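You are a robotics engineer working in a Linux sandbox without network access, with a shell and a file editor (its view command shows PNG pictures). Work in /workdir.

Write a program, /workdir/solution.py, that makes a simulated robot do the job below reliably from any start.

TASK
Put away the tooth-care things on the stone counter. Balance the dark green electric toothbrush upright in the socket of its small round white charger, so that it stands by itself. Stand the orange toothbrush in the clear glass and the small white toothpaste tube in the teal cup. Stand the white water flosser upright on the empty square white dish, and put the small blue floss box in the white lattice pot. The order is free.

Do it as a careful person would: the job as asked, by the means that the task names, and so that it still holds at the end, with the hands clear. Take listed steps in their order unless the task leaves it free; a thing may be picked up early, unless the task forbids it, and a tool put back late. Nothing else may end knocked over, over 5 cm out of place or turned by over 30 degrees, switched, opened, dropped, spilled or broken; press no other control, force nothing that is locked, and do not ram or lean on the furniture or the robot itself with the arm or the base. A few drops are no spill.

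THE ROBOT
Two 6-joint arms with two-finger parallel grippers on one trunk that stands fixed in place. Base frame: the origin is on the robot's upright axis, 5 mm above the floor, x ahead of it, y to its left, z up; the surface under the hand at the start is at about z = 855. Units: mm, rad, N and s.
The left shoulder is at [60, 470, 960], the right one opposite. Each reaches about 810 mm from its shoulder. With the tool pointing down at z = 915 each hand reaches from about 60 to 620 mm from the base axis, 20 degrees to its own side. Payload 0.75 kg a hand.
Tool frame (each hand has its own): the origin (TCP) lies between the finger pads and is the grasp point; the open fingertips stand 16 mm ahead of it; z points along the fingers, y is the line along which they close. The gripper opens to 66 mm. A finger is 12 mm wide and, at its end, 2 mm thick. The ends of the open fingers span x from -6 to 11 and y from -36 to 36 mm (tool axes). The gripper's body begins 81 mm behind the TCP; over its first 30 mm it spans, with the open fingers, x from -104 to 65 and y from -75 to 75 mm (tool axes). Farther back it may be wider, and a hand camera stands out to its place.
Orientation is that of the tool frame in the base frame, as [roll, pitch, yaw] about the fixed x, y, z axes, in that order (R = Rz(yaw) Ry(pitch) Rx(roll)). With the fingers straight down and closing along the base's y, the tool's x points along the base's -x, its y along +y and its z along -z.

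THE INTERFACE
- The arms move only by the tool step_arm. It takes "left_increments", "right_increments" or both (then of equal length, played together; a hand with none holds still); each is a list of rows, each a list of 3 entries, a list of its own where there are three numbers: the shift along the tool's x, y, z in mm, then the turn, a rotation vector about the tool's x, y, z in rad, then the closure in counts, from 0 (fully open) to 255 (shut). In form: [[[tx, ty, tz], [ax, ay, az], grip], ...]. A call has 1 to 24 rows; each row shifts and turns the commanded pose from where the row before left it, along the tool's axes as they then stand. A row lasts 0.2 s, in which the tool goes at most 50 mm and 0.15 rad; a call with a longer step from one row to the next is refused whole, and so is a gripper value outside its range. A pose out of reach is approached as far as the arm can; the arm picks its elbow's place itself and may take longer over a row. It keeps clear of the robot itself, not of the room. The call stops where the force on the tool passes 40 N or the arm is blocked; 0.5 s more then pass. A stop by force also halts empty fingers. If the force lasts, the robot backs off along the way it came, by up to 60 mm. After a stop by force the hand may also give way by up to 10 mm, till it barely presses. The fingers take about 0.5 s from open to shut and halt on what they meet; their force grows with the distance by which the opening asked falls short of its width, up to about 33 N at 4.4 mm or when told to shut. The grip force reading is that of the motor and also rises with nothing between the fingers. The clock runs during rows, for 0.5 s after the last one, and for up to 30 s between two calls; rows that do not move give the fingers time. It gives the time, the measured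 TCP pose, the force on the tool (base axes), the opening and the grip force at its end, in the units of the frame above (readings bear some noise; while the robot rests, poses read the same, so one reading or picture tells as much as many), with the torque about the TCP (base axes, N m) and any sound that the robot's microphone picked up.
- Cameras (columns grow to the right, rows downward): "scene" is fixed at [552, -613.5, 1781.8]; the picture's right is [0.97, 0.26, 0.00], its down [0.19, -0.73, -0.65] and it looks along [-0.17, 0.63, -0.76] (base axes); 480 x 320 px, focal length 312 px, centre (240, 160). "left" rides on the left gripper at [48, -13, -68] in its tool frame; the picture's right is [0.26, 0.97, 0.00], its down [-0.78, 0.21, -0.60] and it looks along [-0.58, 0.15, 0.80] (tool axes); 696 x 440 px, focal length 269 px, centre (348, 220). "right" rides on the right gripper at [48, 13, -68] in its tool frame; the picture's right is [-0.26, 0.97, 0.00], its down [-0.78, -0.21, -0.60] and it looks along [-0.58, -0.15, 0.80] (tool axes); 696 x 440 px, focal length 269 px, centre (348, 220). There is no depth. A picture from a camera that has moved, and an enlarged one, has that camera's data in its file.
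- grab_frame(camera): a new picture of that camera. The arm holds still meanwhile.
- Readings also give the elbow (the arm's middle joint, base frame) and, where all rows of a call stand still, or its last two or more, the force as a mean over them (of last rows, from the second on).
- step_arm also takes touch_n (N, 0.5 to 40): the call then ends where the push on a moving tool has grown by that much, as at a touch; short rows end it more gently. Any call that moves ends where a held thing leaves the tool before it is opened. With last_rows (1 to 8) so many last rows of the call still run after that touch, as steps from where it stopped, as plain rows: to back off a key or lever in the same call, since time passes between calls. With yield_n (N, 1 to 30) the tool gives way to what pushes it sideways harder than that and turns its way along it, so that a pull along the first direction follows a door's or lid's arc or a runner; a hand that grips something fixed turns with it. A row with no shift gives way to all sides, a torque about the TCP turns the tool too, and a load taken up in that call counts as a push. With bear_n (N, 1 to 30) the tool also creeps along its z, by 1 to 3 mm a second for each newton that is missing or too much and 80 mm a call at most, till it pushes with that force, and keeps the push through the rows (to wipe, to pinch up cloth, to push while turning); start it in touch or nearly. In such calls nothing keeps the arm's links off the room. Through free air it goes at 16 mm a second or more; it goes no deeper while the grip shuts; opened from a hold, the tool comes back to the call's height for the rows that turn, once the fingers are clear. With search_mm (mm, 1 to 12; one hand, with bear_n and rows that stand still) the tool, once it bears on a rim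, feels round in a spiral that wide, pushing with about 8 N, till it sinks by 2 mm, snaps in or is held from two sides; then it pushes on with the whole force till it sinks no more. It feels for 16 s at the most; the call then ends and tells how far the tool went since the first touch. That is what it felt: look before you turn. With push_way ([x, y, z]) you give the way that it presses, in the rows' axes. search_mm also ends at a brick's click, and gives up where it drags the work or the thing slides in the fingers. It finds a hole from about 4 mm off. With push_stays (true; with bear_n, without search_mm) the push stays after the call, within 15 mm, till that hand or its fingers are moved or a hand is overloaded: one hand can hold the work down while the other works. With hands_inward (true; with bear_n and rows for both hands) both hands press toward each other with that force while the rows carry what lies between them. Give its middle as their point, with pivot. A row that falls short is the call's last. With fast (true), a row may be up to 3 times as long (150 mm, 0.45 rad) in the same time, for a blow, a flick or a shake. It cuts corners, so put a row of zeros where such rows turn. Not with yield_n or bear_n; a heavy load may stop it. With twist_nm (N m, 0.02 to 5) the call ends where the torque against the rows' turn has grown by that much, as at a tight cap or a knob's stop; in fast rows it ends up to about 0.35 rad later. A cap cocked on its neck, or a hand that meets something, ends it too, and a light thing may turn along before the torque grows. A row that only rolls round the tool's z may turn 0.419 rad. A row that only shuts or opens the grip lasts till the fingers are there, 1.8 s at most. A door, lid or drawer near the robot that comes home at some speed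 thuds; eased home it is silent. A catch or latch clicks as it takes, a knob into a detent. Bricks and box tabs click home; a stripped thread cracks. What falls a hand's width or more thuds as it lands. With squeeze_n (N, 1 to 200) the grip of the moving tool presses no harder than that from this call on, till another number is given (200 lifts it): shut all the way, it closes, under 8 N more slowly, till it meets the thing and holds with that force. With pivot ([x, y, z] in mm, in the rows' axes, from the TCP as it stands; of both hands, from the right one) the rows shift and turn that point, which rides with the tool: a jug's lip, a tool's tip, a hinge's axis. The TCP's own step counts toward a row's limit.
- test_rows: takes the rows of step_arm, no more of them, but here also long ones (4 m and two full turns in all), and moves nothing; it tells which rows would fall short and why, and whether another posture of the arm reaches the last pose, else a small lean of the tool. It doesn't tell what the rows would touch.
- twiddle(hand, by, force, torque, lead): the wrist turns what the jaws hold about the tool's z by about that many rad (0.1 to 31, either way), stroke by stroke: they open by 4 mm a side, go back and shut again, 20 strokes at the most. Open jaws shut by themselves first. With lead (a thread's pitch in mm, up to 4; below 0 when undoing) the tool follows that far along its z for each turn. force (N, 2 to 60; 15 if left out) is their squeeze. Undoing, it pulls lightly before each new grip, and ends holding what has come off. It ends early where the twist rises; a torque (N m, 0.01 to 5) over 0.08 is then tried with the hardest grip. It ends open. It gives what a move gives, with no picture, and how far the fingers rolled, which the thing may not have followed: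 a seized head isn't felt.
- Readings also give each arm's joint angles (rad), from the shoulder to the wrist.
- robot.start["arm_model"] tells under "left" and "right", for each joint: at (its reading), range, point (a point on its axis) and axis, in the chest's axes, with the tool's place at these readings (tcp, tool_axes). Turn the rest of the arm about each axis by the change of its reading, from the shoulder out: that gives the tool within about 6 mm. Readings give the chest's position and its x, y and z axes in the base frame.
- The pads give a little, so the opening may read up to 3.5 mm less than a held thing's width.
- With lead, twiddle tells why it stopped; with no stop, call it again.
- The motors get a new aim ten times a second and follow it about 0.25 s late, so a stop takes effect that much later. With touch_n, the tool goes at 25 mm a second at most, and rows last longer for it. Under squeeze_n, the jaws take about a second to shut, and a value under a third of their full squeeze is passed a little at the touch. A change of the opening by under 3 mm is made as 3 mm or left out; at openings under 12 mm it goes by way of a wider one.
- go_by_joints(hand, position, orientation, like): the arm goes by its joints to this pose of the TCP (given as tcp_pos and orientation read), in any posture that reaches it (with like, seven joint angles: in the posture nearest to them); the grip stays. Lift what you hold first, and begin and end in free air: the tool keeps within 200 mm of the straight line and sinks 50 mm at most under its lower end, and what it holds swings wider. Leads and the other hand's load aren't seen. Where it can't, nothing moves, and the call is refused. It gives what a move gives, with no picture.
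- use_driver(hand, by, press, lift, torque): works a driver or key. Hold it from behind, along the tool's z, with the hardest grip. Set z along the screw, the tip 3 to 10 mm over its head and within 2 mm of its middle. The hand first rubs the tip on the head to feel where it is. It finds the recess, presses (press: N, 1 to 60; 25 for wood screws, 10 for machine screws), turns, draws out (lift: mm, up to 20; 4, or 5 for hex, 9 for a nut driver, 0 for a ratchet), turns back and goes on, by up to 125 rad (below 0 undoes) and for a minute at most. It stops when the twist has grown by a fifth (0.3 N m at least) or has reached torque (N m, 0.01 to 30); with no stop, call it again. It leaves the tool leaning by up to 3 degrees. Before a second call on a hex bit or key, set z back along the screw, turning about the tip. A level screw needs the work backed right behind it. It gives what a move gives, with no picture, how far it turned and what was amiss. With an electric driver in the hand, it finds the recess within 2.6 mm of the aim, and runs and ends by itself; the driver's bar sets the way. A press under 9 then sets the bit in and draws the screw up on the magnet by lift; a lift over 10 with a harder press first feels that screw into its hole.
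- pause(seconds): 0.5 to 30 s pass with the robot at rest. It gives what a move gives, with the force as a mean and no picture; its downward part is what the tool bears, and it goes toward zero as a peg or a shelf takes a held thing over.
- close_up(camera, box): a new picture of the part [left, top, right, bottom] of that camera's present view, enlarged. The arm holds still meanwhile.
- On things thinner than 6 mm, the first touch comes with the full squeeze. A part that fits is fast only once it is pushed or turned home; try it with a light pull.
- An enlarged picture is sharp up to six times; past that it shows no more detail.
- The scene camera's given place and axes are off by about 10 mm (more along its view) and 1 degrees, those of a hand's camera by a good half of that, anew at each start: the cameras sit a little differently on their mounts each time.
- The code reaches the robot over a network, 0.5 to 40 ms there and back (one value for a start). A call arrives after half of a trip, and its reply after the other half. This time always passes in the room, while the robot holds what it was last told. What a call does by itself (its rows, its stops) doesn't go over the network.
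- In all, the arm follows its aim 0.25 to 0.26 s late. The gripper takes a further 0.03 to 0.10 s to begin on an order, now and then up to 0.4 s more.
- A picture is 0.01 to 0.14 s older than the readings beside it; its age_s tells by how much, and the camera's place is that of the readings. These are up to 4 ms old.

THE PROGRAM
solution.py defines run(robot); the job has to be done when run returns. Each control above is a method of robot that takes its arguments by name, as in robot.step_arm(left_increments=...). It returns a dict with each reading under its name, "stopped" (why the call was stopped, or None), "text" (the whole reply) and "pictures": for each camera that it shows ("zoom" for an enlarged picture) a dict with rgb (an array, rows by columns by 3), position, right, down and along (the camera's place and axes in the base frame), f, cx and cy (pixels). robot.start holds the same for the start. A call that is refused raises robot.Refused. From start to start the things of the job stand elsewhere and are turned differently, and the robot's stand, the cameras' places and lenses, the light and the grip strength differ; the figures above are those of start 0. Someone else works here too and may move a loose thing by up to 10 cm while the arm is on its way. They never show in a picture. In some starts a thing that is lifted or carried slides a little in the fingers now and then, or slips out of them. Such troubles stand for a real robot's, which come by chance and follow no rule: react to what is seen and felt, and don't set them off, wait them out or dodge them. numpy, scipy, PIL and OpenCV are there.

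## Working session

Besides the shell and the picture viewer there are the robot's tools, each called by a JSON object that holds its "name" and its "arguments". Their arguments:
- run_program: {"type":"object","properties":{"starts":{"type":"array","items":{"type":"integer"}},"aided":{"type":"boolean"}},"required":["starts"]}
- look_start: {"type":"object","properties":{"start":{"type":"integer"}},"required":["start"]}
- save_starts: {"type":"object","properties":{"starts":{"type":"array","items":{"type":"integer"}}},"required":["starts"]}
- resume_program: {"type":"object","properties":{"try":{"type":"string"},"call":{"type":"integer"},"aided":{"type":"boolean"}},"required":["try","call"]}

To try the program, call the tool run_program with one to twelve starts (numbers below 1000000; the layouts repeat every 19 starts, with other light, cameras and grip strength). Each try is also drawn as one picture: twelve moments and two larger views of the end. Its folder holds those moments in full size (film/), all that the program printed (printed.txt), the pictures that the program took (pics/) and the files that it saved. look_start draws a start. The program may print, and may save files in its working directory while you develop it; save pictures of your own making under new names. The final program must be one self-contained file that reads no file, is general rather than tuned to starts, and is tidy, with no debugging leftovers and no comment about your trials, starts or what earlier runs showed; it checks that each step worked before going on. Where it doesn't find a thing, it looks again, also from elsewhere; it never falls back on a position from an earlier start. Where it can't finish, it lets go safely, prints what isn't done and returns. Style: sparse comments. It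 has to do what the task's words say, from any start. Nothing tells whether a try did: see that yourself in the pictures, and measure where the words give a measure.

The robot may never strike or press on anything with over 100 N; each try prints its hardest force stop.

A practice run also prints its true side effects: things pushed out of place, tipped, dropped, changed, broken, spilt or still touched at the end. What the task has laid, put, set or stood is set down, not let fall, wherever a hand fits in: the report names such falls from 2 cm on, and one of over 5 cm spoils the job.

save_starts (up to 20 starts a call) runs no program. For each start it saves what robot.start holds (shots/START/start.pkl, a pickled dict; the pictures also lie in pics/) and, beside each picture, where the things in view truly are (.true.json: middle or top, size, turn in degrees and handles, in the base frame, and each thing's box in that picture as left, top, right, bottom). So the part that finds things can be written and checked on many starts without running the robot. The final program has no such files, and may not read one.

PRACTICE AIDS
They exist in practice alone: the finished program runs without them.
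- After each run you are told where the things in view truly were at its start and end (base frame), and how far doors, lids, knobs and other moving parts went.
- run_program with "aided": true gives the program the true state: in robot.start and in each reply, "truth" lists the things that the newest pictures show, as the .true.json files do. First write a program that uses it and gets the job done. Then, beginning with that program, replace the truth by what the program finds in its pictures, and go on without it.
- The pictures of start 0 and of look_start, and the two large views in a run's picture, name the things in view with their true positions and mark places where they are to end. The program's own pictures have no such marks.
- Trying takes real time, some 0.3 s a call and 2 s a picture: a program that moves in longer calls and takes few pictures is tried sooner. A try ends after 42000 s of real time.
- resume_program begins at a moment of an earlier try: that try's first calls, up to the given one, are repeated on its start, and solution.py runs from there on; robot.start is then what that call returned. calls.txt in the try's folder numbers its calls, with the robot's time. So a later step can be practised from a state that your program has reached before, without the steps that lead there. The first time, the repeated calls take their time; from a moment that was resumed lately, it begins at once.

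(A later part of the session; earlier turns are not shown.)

```bash
cd /workdir && cat src/a_geometry.py src/b_arm.py src/c_stone.py
```

```text
"""Puts away the tooth-care things on the stone counter.

The pattern of the stone serves as a map that gives every picture's true viewpoint and calibrates both arms.
Things are found and followed by fitting their shapes to several pictures. Units: mm, rad, N.
"""
import collections
import contextlib
import copy
import functools
import itertools

import cv2
import numpy as np
from scipy.ndimage import map_coordinates
from scipy.optimize import least_squares
from scipy.sparse.csgraph import dijkstra
from scipy.spatial import ConvexHull
from scipy.spatial.transform import Rotation

inv, norm, rad = np.linalg.inv, np.linalg.norm, np.radians
UP = np.array([0., 0., 1.])


# ---------------------------------------------------------------- geometry

def turn(vector):
    return cv2.Rodrigues(np.asarray(vector, float))[0]


def turns(vectors):
    return Rotation.from_rotvec(vectors).as_matrix()


def turn_vector(R):
    return Rotation.from_matrix(R).as_rotvec()


def about(axis, angle):
    R = np.zeros(np.shape(angle) + (3, 3))
    i, j = (axis + 1) % 3, (axis + 2) % 3
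    R[..., axis, axis] = 1
    R[..., i, i] = R[..., j, j] = np.cos(angle)
    R[..., j, i] = np.sin(angle)
    R[..., i, j] = -R[..., j, i]
    return R


rot_x, rot_y, rot_z = (functools.partial(about, axis) for axis in range(3))


def frame(R=np.eye(3), p=(0, 0, 0)):
    T = np.zeros(np.broadcast_shapes(R.shape[:-2], np.shape(p)[:-1]) + (4, 4))
    T[..., :3, :3], T[..., :3, 3], T[..., 3, 3] = R, p, 1
    return T


def shifted(T, by):
    return frame(p=by) @ T


def backed(T, by):
    return T @ frame(p=-by * UP)


def nudged(T, step):
    return T @ frame(turn(step[:3]), step[3:6])


def apply(T, points):
    return np.asarray(points, float) @ T[..., :3, :3].swapaxes(-1, -2) + (T[:3, 3] if T.ndim == 2 else T[..., None, :3, 3])


def unit(v):
    return v / (norm(v, axis=-1, keepdims=True) + 1e-12)


def apart(A, B):
    return norm(A[:3, 3] - B[:3, 3]), np.arccos(np.clip(((A[:3, :3] * B[:3, :3]).sum() - 1) / 2, -1, 1))


def between(A, B, mm, angle):
    distance, swing = apart(A, B)
    n = int(max(distance / mm, swing / angle)) + 1
    w = turn_vector(A[:3, :3].T @ B[:3, :3])
    return [frame(A[:3, :3] @ turn(w * s), A[:3, 3] * (1 - s) + B[:3, 3] * s) for s in np.arange(1, n + 1) / n]


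def pointing(yaw, pitch, roll=0.):
    return rot_z(yaw) @ rot_y(np.pi / 2 + pitch) @ rot_z(roll)


def bearing(v):
    return np.arctan2(v[..., 1], v[..., 0])


def lean(T):
    return np.arccos(np.clip(T[..., 2, 2], -1, 1))


def grid(*axes):
    return np.stack(np.meshgrid(*axes, indexing='ij'), -1).astype(float)


def combinations(*axes):
    return grid(*axes).reshape(-1, len(axes)).T


def blur(a, sigma):
    return cv2.GaussianBlur(a, (0, 0), sigma)


# ---------------------------------------------------------------- convex parts

def rings(*levels, at=(0, 0), sides=24):
    """Level ellipses, each given as (z, radius) or (z, x radius, y radius)."""
    a = np.linspace(0, 2 * np.pi, sides, endpoint=False)
    return np.concatenate([np.c_[at[0] + r[0] * np.cos(a), at[1] + r[-1] * np.sin(a), np.full(sides, z)]
                           for z, *r in levels])


def block(xs, ys, zs, rounding=0.):
    corners = np.array(list(itertools.product(*[(a + rounding, b - rounding) for a, b in (xs, ys, zs)])))
    return swollen(corners, rounding) if rounding else corners


def swollen(points, radius):
    ball = unit(np.array([d for d in itertools.product((-1., 0, 1), repeat=3) if any(d)]))
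    return (np.asarray(points, float)[:, None] + radius * ball).reshape(-1, 3)


def planes_of(points):
    return np.unique(ConvexHull(points).equations.round(4), axis=0)


def outside_by(planes, points):
    return (points @ planes[:, :3].T + planes[:, 3]).max(-1)


def stretch_inside(planes, starts, end):
    """For each line from a start to `end`, the fractions at which it enters and leaves a convex body."""
    height = starts @ planes[:, :3].T + planes[:, 3]
    rate = (end - starts) @ planes[:, :3].T + 1e-9
    t = -height / rate
    return np.where(rate < 0, t, 0).max(1).clip(0), np.where(rate > 0, t, 1).min(1).clip(max=1)


class Part:
    def __init__(self, points, colour=None, cavity=None, rims=(), clear=False):
        self.points, self.colour, self.rims, self.clear = points, colour, rims, clear
        self.planes = planes_of(points)
        self.cavity = None if cavity is None else planes_of(cavity)
        self.middle = (points.min(0) + points.max(0)) / 2
        self.radius = norm(points - self.middle, axis=1).max()

    def distance(self, points):
        d = outside_by(self.planes, points)
        return d if self.cavity is None else np.maximum(d, -outside_by(self.cavity, points))

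    def hides(self, points, eye):
        rays = unit(points - eye)
        if self.clear or norm(np.cross(rays, self.middle - eye), axis=1).min() > self.radius:
            return np.zeros(len(points), bool)
        a, b = stretch_inside(self.planes + [0, 0, 0, .4], points, eye)
        if self.cavity is None:
            return b > a
        c, d = stretch_inside(self.cavity - [0, 0, 0, .4], points, eye)
        return (b > a) & ((c > a) | (d < b))


# ---------------------------------------------------------------- arm model

UPPER_ARM, FOREARM, HAND, ELBOW_BEND = 305.85, 300., 199.8, 0.196
FULL_OPENING = 66.
FINGER = [(16, 1, 9, 0, 1.5), (0, -6, 13, 0, 8), (-20, -15, 19, 2, 17), (-40, -24, 25, 4, 25),
          (-57, -28, 30, 5, 27), (-75, -21, 22, 5, 27)]
HAND_BLOCKS = [((-22, 28), (-76, 76), (-103, -72)), ((-38, 35), (-32, 32), (-215, -95)),
               ((-105, -52), (-23, 23), (-128, -81)), ((-70, -30), (-20, 20), (-125, -100)),
               ((30, 66), (-28, 28), (-95, -58))]


def finger(side):
    return np.array([[x, side * y, z] for z, x0, x1, y0, y1 in FINGER for x in (x0, x1) for y in (y0, y1)], float)


FINGER_PARTS = {side: Part(swollen(finger(side), 1.5)) for side in (-1, 1)}
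HAND_PARTS = [Part(block(*extent)) for extent in HAND_BLOCKS]
LINK_PART = Part(rings((-35, 36), (335, 36), sides=8))


class Arm:
    """Kinematics in true joint angles; the motors read these less `offset`."""
    SPREAD = np.r_[rad([1., 1, 1, 3, 3, 3]), rad([.4] * 3), 6, 6, 15, .003, .008, 1e-4, 2, 2, 2]

    def __init__(self, name, start):
        self.name = name
        self.side = 1 if name == 'left' else -1
        model = start['arm_model'][name]
        self.shoulder = np.add(model['point'][1], start['chest position'])
        self.low, self.high = np.delete(model['range'], 2, 0).T
        self.errors = np.zeros(18)  # joint offsets, camera mount, base
        self.update(start)
        self.mount = inv(self.reading(self.motors)) @ camera_frame(start['pictures'][name])
        self.closure = 0
        self.aligned = True
        self.assume_at_rest()

    def assume_at_rest(self):
        self.aim = self.target = self.motors
        self.drag = np.zeros(6)  # the way that each joint last went, from -1 to 1
        self.trim = np.zeros((2, 6))  # what it was found to lack, going back and going forward

    def aim_at(self, target):
        """The motor angles to ask for, so that the joints get to `target` against friction and weight."""
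        self.drag = np.clip(self.drag + (target - self.target) / .001, -1, 1)
        self.trim = self.trim * np.exp(-np.abs(target - self.target).max() / .7)
        self.target = target
        reach = UPPER_ARM * np.sin(target[1] + ELBOW_BEND) + FOREARM * np.sin(target[1] + target[2])
        weight = np.array([0, 9.5 - .054 * reach, -3, 0, -4, 0])
        friction = np.array([2, 4 + .03 * reach, 7, 2, 3, 2])
        self.aim = target + (weight + friction * self.drag) / 1000 + (self.trim * [1 - self.drag, 1 + self.drag]).sum(0) / 2
        return self.aim

    def update(self, reply):
        T = frame(Rotation.from_euler('xyz', reply[self.name + '_orientation']).as_matrix(),
                  reply[self.name + '_tcp_pos'])
        angles = np.delete(reply[self.name + '_joint angles'], 2)

        def misfit(q):
            D = inv(T) @ self.reading(q)
            return np.r_[D[:3, 3] / .1, D[[2, 0, 1], [1, 2, 0]] / 4e-4, (q - angles) / 1e-3]
        self.motors = least_squares(misfit, angles, method='lm').x
        self.opening = reply[self.name + '_grip_width']
        self.force = np.array(reply[self.name + '_ft_force'])

    @property
    def offset(self):
        return self.errors[:6]

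    @property
    def q(self):
        return self.motors + self.offset

    @property
    def pose(self):
        return self.tool(self.q)

    def base(self, errors=None):
        return nudged(frame(p=self.shoulder), (self.errors if errors is None else errors)[12:])

    def links(self, q, base):
        """Frames of the upper arm, the forearm and the tool, for one posture or many."""
        a, b, c, d, e, f = np.moveaxis(q, -1, 0)
        waist = base @ frame(rot_z(-self.side * a))
        upper = waist @ frame(rot_y(b + ELBOW_BEND))
        fore = upper @ frame(rot_y(c - ELBOW_BEND), UPPER_ARM * UP)
        wrist = fore @ frame(rot_z(-self.side * d) @ rot_y(e) @ rot_z(-self.side * f), FOREARM * UP)
        return upper, fore, wrist @ frame(p=HAND * UP)

    def tool(self, q):
        return self.links(q, self.base())[2]

    def reading(self, motors):
        return self.links(motors, frame(p=self.shoulder))[2]

    def camera(self, motors, errors):
        return nudged(self.links(motors + errors[:6], self.base(errors))[2] @ self.mount, errors[6:12])

    def posture(self, T):
        """The joint angles for one tool pose or many, and how far they keep from the limits (rad)."""
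        T = inv(self.base()) @ T
        w = T[..., :3, 3] - T[..., :3, 2] * HAND
        c = ((w * w).sum(-1) - UPPER_ARM ** 2 - FOREARM ** 2) / (2 * UPPER_ARM * FOREARM)
        bend = np.arccos(np.clip(c, -1, 1))
        lift = (np.arctan2(norm(w[..., :2], axis=-1), w[..., 2])
                - np.arctan2(FOREARM * np.sin(bend), UPPER_ARM + FOREARM * np.cos(bend)))
        M = rot_y(-lift - bend) @ rot_z(-bearing(w)) @ T[..., :3, :3]
        q = np.stack([-self.side * bearing(w), lift - ELBOW_BEND, bend + ELBOW_BEND, -self.side * bearing(M[..., 2]),
                      np.arccos(np.clip(M[..., 2, 2], -1, 1)), -self.side * np.arctan2(M[..., 2, 1], -M[..., 2, 0])], -1)
        spare = (np.minimum(q - self.low, self.high - q) - np.abs(self.offset)).min(-1) - .04
        return q, np.minimum(spare, np.minimum(bend, q[..., 4]) - .18)

    def looking(self, place, target, roll=0.):
        """The tool pose at `place` that has `target` in the free part of the hand camera's view."""
        d = unit(target - place)
        return frame(pointing(bearing(d), -np.arcsin(d[..., 2]), roll) @ rot_y(rad(10)), place)

    def solids(self, q=None):
        upper, fore, tool = self.links(self.q if q is None else q, self.base())
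        return ([(LINK_PART, upper), (LINK_PART, fore)] + [(part, tool) for part in HAND_PARTS]
                + [(part, tool @ frame(p=[0, side * self.opening / 2, 0])) for side, part in FINGER_PARTS.items()])


# ---------------------------------------------------------------- pictures and the map of the stone

def camera_frame(picture):
    u, _, v = np.linalg.svd(np.stack([picture['right'], picture['down'], picture['along']], 1))
    return frame(u @ v, picture['position'])


# Hue in degrees and a trapezium of strengths, both of the log chroma less the stone's.
COLOURS = {'white': (127, (.02, .14, .38, .52)), 'green': (171, (.1, .2, .5, .7)), 'teal': (172, (.25, .45, 3, 4)),
           'blue': (131, (.38, .58, 3, 4)), 'orange': (-58, (.17, .35, 3, 4))}


def chroma(rgb):
    logs = np.log(rgb.astype(np.float32) + 8)
    return logs[..., ::2] - logs[..., 1:2]


def edge_tensor(rgb):
    smooth = blur(rgb.astype(np.float32), .9)
    layers = np.dstack([1.5 * chroma(smooth), .7 * np.log(smooth.mean(2) + 8)])
    dx, dy = (cv2.Scharr(layers, -1, *d, scale=1 / 32) for d in ((1, 0), (0, 1)))
    xx, yy, xy = (dx * dx).sum(2), (dy * dy).sum(2), (dx * dy).sum(2)
    return np.dstack([xx - yy, 2 * xy, xx + yy])


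def sample(image, pixels):
    pixels = pixels.astype(np.float32)
    return cv2.remap(image, pixels.reshape(len(pixels), -1, 2), None, cv2.INTER_LINEAR).reshape(
        pixels.shape[:-1] + image.shape[2:])


class View:
    def __init__(self, picture, arms, arm=None):
        self.rgb = np.asarray(picture['rgb'])
        self.f = picture['f']
        self.centre = np.array([picture['cx'], picture['cy']]) - .5
        self.T = arm.camera(arm.motors, arm.errors) if arm else camera_frame(picture)
        self.arm = arm
        self.states = {a: copy.copy(a) for a in arms}
        self.motors = arm.motors if arm else None
        self.tint = np.zeros(2)

    def robot(self):
        for arm, state in self.states.items():
            state.errors = arm.errors
        solids = [solid for arm, state in self.states.items() if arm is not self.arm for solid in state.solids()]
        if self.arm:
            correction = self.T @ inv(self.arm.camera(self.motors, self.arm.errors))
            solids += [(part, correction @ T) for part, T in self.states[self.arm].solids()[-2:]]
        return solids

    @property
    def size(self):
        return np.array(self.rgb.shape[1::-1])

    def depth(self, points):
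        return (points - self.T[:3, 3]) @ self.T[:3, 2]

    def project(self, points, T=None):
        T = self.T if T is None else T
        p = (points - T[:3, 3]) @ T[:3, :3]
        return p[..., :2] / np.maximum(p[..., 2:], 1.) * self.f + self.centre

    def cast(self, pixels, z, T=None):
        T = self.T if T is None else T
        rays = np.c_[(pixels - self.centre) / self.f, np.ones(len(pixels))] @ T[:3, :3].T
        return T[:3, 3] + rays * ((z - T[2, 3]) / rays[:, 2:])

    def from_above(self, image, z, corner, shape, cell):
        """`image` laid onto the level plane at z; rows run along x and columns along y."""
        K = np.array([[self.f, 0, self.centre[0]], [0, self.f, self.centre[1]], [0, 0, 1]])
        H = K @ self.T[:3, :3].T @ np.c_[[0, cell, 0], [cell, 0, 0], np.r_[corner, z] - self.T[:3, 3]]
        flat = cv2.warpPerspective(image, H, (int(shape[1]), int(shape[0])),
                                   flags=cv2.INTER_LINEAR | cv2.WARP_INVERSE_MAP)
        i, j = np.ogrid[:shape[0], :shape[1]]
        flat[H[2, 0] * j + H[2, 1] * i + H[2, 2] < 20] = 0
        return flat

    def shows(self, points, border=2):
        u = self.project(points)
        return (self.depth(points) > 15) & (u > border).all(-1) & (u < self.size - 1 - border).all(-1)

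    def cut(self, points, margin, cell):
        """The part of the view around `points`, at no less than `cell` mm a pixel."""
        scale = max(self.depth(points).mean(), 30) / self.f
        u = self.project(points)
        low = np.clip(u.min(0) - margin / scale, 0, self.size - 16).astype(int)
        high = np.clip(u.max(0) + margin / scale, low + 16, self.size).astype(int)
        k = int(np.clip(round(cell / scale), 1, (high - low).min() // 8))
        count = (high - low) // k
        part = copy.copy(self)
        part.robot = self.robot
        part.rgb = cv2.resize(self.rgb[low[1]:low[1] + k * count[1], low[0]:low[0] + k * count[0]].astype(np.float32),
                              tuple(count.tolist()), interpolation=cv2.INTER_AREA)
        part.f, part.centre = self.f / k, (self.centre - low + .5) / k - .5
        part.edges = edge_tensor(part.rgb)
        part.noise = 5 * np.percentile(part.edges[..., 2], 25) + 1e-5
        return part

    def evidence(self, colour):
        hue, strengths = COLOURS[colour]
        c = chroma(self.rgb) - self.tint.astype(np.float32)
        along, across = np.moveaxis(c @ rot_z(rad(hue))[:2, :2].astype(np.float32), -1, 0)
        e = np.interp(along, strengths, (0, 1, 1, 0)) * np.clip(2 - np.abs(across) / (.03 + .2 * np.abs(along)), 0, 1)
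        return (e * (self.rgb[..., 1] > (70 if colour == 'white' else 12))).astype(np.float32)

    def unblocked(self):
        mask = np.ones(self.rgb.shape[:2], np.float32)
        for part, T in self.robot:
            points = apply(T, part.points)
            if (self.depth(points) > 8).sum() > 2:
                outline = cv2.convexHull(self.project(points[self.depth(points) > 8]).astype(np.int32))
                cv2.fillConvexPoly(mask, outline, 0)
        return mask

    def smooth_stone(self):
        c = blur(self.rgb.astype(np.float32), 1.)
        logs = np.log(c + 8)
        steep = np.hypot(cv2.Sobel(logs, -1, 1, 0), cv2.Sobel(logs, -1, 0, 1)).max(2) > .26
        r, g, b = cv2.split(c)
        warm = (r > .97 * g) & (g > .95 * b) & (r > 1.1 * b) & (r > 60)
        return cv2.erode((warm & ~steep).astype(np.uint8), np.ones((5, 5), np.uint8))


def match_patches(pattern, mask, wanted, wanted_mask, half, reach, step, least):
    """Rows of (row, column, shift along rows, shift along columns) of the patches found again in `wanted`."""
    side = 2 * half
    usable = (cv2.blur(mask, (side, side)) > .6) & (cv2.blur(wanted_mask, (side, side)) > .35)
    padded = np.pad(wanted, reach)
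    energy = cv2.boxFilter(padded * padded, -1, (side, side), normalize=False)
    found = []
    for i, j in np.argwhere(usable[half:-half:step, half:-half:step]) * step + half:
        patch = pattern[i - half:i + half, j - half:j + half]
        own = (patch * patch).sum()
        c = cv2.matchTemplate(padded[i - half:i + half + 2 * reach, j - half:j + half + 2 * reach], patch, cv2.TM_CCORR)
        c /= np.sqrt(np.maximum(energy[i:i + 2 * reach + 1, j:j + 2 * reach + 1], .3 * own) * own) + 1e-6
        y, x = np.unravel_index(c.argmax(), c.shape)
        if c[y, x] > least and 0 < min(x, y) and max(x, y) < 2 * reach:
            found.append([i - .5, j - .5, y - reach + peak_shift(*c[y - 1:y + 2, x]),
                          x - reach + peak_shift(*c[y, x - 1:x + 2])])
    return np.reshape(found, (-1, 4))


def peak_shift(before, at, after):
    return .5 * (before - after) / (before - 2 * at + after - 1e-9)


class Stone:
    """The counter top's height and its pattern, at 1 mm a cell."""
    CORNER, SHAPE = np.array([240., -900.]), (720, 1800)

    def __init__(self, z, views):
        self.z = z
        total, weight = np.zeros((2, *self.SHAPE), np.float32)
        for view in views:
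            pattern, mask = self.pattern_in(view)
            share = 1 if view.arm else 3
            total += share * pattern
            weight += share * mask
        self.pattern = total / (weight + .5)
        self.mask = (weight > 0).astype(np.float32)

    def pattern_in(self, view):
        if not hasattr(view, 'stone'):
            view.stone = cv2.merge([np.log(view.rgb.astype(np.float32) + 8).mean(2),
                                    view.smooth_stone().astype(np.float32)])
        grey, mask = cv2.split(view.from_above(view.stone, self.z, self.CORNER, self.SHAPE, 1))
        x, y, h = (view.T[:3, 3] - np.r_[self.CORNER, self.z])
        i, j = np.ogrid[:self.SHAPE[0], :self.SHAPE[1]]
        sharp = (i - x) ** 2 + (j - y) ** 2 + h * h < 6 * view.f * h
        mask = ((mask > .99) & sharp).astype(np.float32)
        fine, wide = (blur(grey * mask, s) / (blur(mask, s) + 1e-6) for s in (1.2, 5))
        return np.tanh((fine - wide) * mask / .025), mask

    def pairs(self, view, coarse):
        """Pixels of `view` and the points of the map that they show."""
        layers = [*self.pattern_in(view), self.pattern, self.mask]
        if coarse:
            layers = [np.ascontiguousarray(blur(a, 1.5)[::2, ::2]) for a in layers]
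            found = 2 * match_patches(*layers, half=17, reach=45, step=9, least=.4)
        else:
            found = match_patches(*layers, half=17, reach=9, step=14, least=.5)
        if len(found) < 10:
            return None
        seen, true = found[:, :2] + self.CORNER, found[:, :2] + found[:, 2:] + self.CORNER
        agree = cv2.findHomography(seen, true, cv2.RANSAC, 4. if coarse else 1.2, maxIters=4000)[1].ravel() > 0
        if agree.sum() < (16 if coarse else 10):
            return None
        level = np.full(agree.sum(), self.z)
        return view.project(np.c_[seen[agree], level]), np.c_[true[agree], level]

    def locate(self, view, stages=(False,), mm=3., angle=.01):
        """Corrects view.T by the pattern and returns the matches, or None."""
        expected = view.T
        spread = np.repeat([angle, mm], 3)
        for coarse in stages:
            found = self.pairs(view, coarse)
            if found is None:
                view.T = expected
                return None
            pixels, points = found
            fit = least_squares(lambda x: np.r_[(view.project(points, nudged(expected, x * spread)) - pixels).ravel(), x],
                                np.zeros(6), loss='soft_l1', f_scale=2. if coarse else 1.)
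            view.T = nudged(expected, fit.x * spread)
        if np.abs(fit.x).max() > 4 or np.median(np.abs(fit.fun[:-6])) > 1:
            view.T = expected
            return None
        return found


def calibrate(overview, nominal, z, arms, views):
    """Finds the scene camera's pose, the counter's height and the arms' errors together."""
    spread = np.r_[rad([1.] * 3), 10, 10, 20, 30, Arm.SPREAD, Arm.SPREAD]
    x, matches, stone = np.zeros(len(spread)), {}, Stone(z, [overview])

    def errors_of(x, arm):
        return (x * spread)[7:].reshape(2, -1)[arms.index(arm)]

    def misfit(x):
        scene, level, rows = nudged(nominal, (x * spread)[:6]), z + x[6] * spread[6], [x]
        for arm in arms:
            own = [view for view in matches if view.arm is arm]
            cameras = arm.camera(np.reshape([view.motors for view in own], (-1, 6)), errors_of(x, arm))
            for view, T in zip(own, cameras):
                here, there = matches[view]
                rows.append((view.project(overview.cast(there, level, scene), T) - here).ravel())
        return np.concatenate(rows)

    for _ in range(2):
        for view in views:
            sure = sum(v.arm is view.arm for v in matches) >= 4 and x.any()
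            found = stone.locate(view) if sure else None
            found = found or stone.locate(view, (True, False, False), 25., .08)
            matches.pop(view, None)
            if found:
                some = np.linspace(0, len(found[0]) - 1, min(len(found[0]), 100)).astype(int)
                matches[view] = found[0][some], overview.project(found[1][some])
        x = least_squares(misfit, x, loss='soft_l1', f_scale=5., max_nfev=15).x
        x = least_squares(misfit, x, loss='cauchy', f_scale=2., max_nfev=15).x
        overview.T = nudged(nominal, (x * spread)[:6])
        stone = Stone(z + x[6] * spread[6], [overview])
        for view in views:
            view.T = view.arm.camera(view.motors, errors_of(x, view.arm))
    for arm in arms:
        arm.errors = errors_of(x, arm)
    placed = [view for view in views if stone.locate(view)]
    return Stone(stone.z, [overview] + placed), placed
```

```bash
cd /workdir && cat src/d_things.py
```

```text
# ---------------------------------------------------------------- the things

UPRIGHT = np.eye(3)
ON_SIDE = rot_x(np.pi / 2), rot_x(-np.pi / 2)


TIP, PAD = np.array([4.5, 0, 10]), np.array([3., 0, 0])
ALL_ROUND = np.arange(0, 360, 15)


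def tool_poses(points, pad, yaw, pitch, roll):
    R = pointing(rad(yaw), rad(pitch), rad(roll))
    return frame(R, points - R @ pad)


class Thing:
    """A shape made of convex parts. Its origin is the middle of its foot, and z is up when it stands."""
    name = colour = None
    rests = (UPRIGHT,)
    symmetry = 1  # how many turns about z look alike; 0 for a round thing
    forms = (0,)
    size_spread = .015
    least_support = .3
    squeeze = 200.
    leans = (0,)  # how it may come to rest in its holder

    def __init__(self):
        self.pose = None
        self.shape_as(self.forms[0], 1.)

    def shape_as(self, form, scale):
        self.form, self.scale = form, scale
        self.parts = list(self.shape())
        self.points = np.concatenate([part.points for part in self.parts])
        self.middle = (self.points.min(0) + self.points.max(0)) / 2
        self.radius = norm(self.points - self.middle, axis=1).max()
        self.field = None

    def part(self, points, colour=None, cavity=None, rims=(), clear=False):
        s = self.scale
        return Part(s * points, colour, None if cavity is None else s * cavity, [s * rim for rim in rims], clear)

    @property
    def place(self):
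        return apply(self.pose, self.middle)

    def resting(self, R, x, y, z):
        return frame(R, np.r_[[x, y] - (R @ self.middle)[:2], z - (self.points @ R[2]).min()])

    def goals(self):
        """Poses on a holder's floor, seen from the middle of that floor, and their costs."""
        yaw = np.arange(0, 360, 10)
        return frame(rot_z(rad(yaw))), 0. * yaw

    def exact_distance(self, points):
        return np.min([part.distance(points) for part in self.parts], 0)

    def distance(self, points, pose=None):
        """Signed distances of points of the room, up to 30 mm."""
        low, high = self.points.min(0) - 30, self.points.max(0) + 30
        if self.field is None:
            cells = grid(*[np.arange(a, b + 2, 2) for a, b in zip(low, high)])
            self.field = np.array([self.exact_distance(layer) for layer in cells]).clip(max=30)
        local = apply(inv(self.pose if pose is None else pose), points)
        near = ((local > low) & (local < high)).all(-1)
        d = np.full(near.shape, 30.)
        d[near] = map_coordinates(self.field, (local[near] - low).T / 2, order=1)
        return d


class ElectricBrush(Thing):
    name, colour, symmetry = 'electric toothbrush', 'green', 0
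    rests = (UPRIGHT, ON_SIDE[0])

    def shape(self):
        yield self.part(rings((0, 13.8), (2, 14.1), (100, 13.6), (117, 12.6), (143, 9), (150, 4.5)), 'green')
        yield self.part(rings((148, 4.4), (221, 4), sides=12), 'white')

    def grasps(self):
        """Tool poses in the thing's frame, the widths between the fingers, and costs."""
        yaw, pitch, roll = combinations(ALL_ROUND, range(10, 50, 5), (0, 180))
        return tool_poses(118 * self.scale * UP, PAD, yaw, pitch, roll), 26 + 0 * yaw, 0 * yaw


class OrangeBrush(Thing):
    name, colour = 'orange toothbrush', 'orange'
    rests = ON_SIDE
    leans = (.5, .36)

    def shape(self):
        yield self.part(rings((0, 3.8), (50, 5.3), (92, 3.7), sides=12), 'orange')
        yield self.part(np.r_[rings((90, 3.7), sides=12), rings((152, 2.8), at=(-3, 0), sides=12)], 'orange')
        yield self.part(block((-5, -1), (-5.5, 5.5), (150, 180)), 'orange')
        yield self.part(block((-1, 9), (-4, 4), (153, 177)), 'white')

    def grasps(self):
        at, yaw, pitch, roll = combinations((45, 70, 90, 105, 118, 130), (90, 270), range(-8, 70, 8), (0, 180))
        points = self.scale * np.c_[(90 - at) / 21, 0 * at, at]
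        return tool_poses(points, TIP + 2 * UP, yaw, pitch, roll), 7 + 0 * at, ((pitch - 30) / 50) ** 2

    def goals(self):
        toward, yaw = combinations(ALL_ROUND[::3], ALL_ROUND)
        way = rot_z(rad(toward))
        return frame(turns(way[..., 1] * .34) @ rot_z(rad(yaw)), 1.2 * UP - 7 * way[..., 0]), 0 * yaw


class Tube(Thing):
    name, colour, symmetry = 'toothpaste tube', 'white', 2
    rests = (UPRIGHT, rot_x(np.pi / 2 + .1))
    squeeze = 8.
    leans = (0, .4)

    def shape(self):
        yield self.part(np.r_[rings((12.5, 10.6)), block((-14, 14), (-.6, .6), (84, 86))], 'white')
        yield self.part(rings((0, 10.3), (12.5, 10.3)), 'teal')

    def grasps(self):
        yaw, pitch, roll = combinations(range(0, 360, 90), range(40, 91, 5), (0, 180))
        by_edges = yaw % 180 > 0
        points = np.where(by_edges, 76, 72)[:, None] * self.scale * UP
        return tool_poses(points, TIP, yaw, pitch, roll), np.where(by_edges, 27, 7), 1. * by_edges

    def goals(self):
        yaw, x, y, z = combinations(ALL_ROUND, (-10, 0, 10), (-10, 0, 10), (0, 12))
        return frame(rot_z(rad(yaw)), np.c_[x, y, z]), np.hypot(x, y) / 30 + z / 2


class Flosser(Thing):
    name, colour = 'water flosser', 'white'
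    rests = (UPRIGHT, rot_y(rad(-18)) @ ON_SIDE[0], rot_y(rad(-18)) @ ON_SIDE[1])

    def shape(self):
        yield self.part(block((-41.6, -11.6), (-16.4, 16.4), (0, 150), 6.5), 'white')
        yield self.part(rings((0, 28), (90.5, 29), at=(15, 0)), 'white', rims=[rings((90.5, 29), at=(15, 0))], clear=True)
        yield self.part(rings((149, 3), (212, 3), at=(-26.7, 0), sides=8))
        yield self.part(swollen([(-26.7, 0, 212), (-9.7, 0, 231.5)], 3))
        yield self.part(rings((-13, 7.5), (-8, 7.5), at=(125, 0), sides=12)[:, ::-1], 'teal')

    def grasps(self):
        yaw, pitch, roll = combinations((0, 180), range(5, 65, 5), (0, 180))
        return tool_poses(self.scale * np.array([-27, 0, 127]), PAD, yaw, pitch, roll), 33 + 0 * yaw, yaw / 360


class FlossBox(Thing):
    name, colour, size_spread = 'floss box', 'blue', .06
    forms = tuple(rad([0, 11, 21]))
    leans = (0, .7, 1.5)

    def shape(self):
        hinge = frame(rot_y(-self.form), (-23, 0, 13.5))
        yield self.part(block((-23, 23), (-23, 23), (0, 13), 4), 'blue')
        yield self.part(apply(hinge, block((0, 46), (-23, 23), (.5, 4.5), 1.5)), 'blue')
        yield self.part(apply(hinge, block((45, 50), (-7, 7), (1.5, 4))), 'blue')

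    def grasps(self):
        yaw, pitch, roll = combinations((0, 180), range(25, 91, 5), (0, 180))
        points = np.c_[-12 * np.cos(rad(yaw)), 0 * yaw, 6.5 + 0 * yaw]
        return tool_poses(self.scale * points, TIP + 2 * UP, yaw, pitch, roll), 46 * self.scale + 0 * yaw, 0 * yaw

    def goals(self):
        yaw, tilt, z = combinations(ALL_ROUND, range(-75, 76, 15), range(44, 76, 4))
        R = rot_z(rad(yaw)) @ rot_y(rad(tilt))
        return frame(R, z[:, None] * UP - R @ self.middle), (z - 72) / 3


class Cup(Thing):
    name, colour, symmetry = 'teal cup', 'teal', 0
    floor, rim, mouth = 4., 100., 33.

    def shape(self):
        yield self.part(rings((0, 30), (100, 36)), self.colour, rings((4, 27), (200, 39.2)),
                        [rings((100, 36)), rings((100, 33)), rings((4, 27))], clear=self.colour == 'white')


class Glass(Cup):
    name, colour, least_support = 'glass', 'white', .13


class Pot(Thing):
    name, colour, symmetry, size_spread = 'lattice pot', 'white', 0, .05
    floor, rim, mouth = 4., 83., 36.

    def shape(self):
        yield self.part(rings((0, 40.6), (83, 41)), 'white', rings((4, 35.5), (200, 35.5)),
                        [rings((80, 41), (83, 41)), rings((81.5, 35.4))], clear=True)


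class Charger(Thing):
    name, colour, symmetry = 'charger', 'white', 0
    floor, rim, mouth = 12., 27.5, 16.

    def shape(self):
        yield self.part(rings((0, 33), (8.5, 33), (12, 29.7)), 'white')
        yield self.part(rings((11, 21.7), (26, 21.7), (27.5, 18.5)), 'white', rings((12, 16), (90, 16)),
                        [rings((27.5, 16.3))])


class Dish(Thing):
    name, colour, symmetry = 'dish', 'white', 4
    floor, rim, mouth = 4., 8., 48.

    def shape(self):
        def outline(z, half):
            return np.concatenate([rings((z, 14), at=at) for at in itertools.product((14 - half, half - 14), repeat=2)])
        yield self.part(np.r_[outline(0, 54), outline(8, 55)], 'white', np.r_[outline(3, 51), outline(90, 51)])
```

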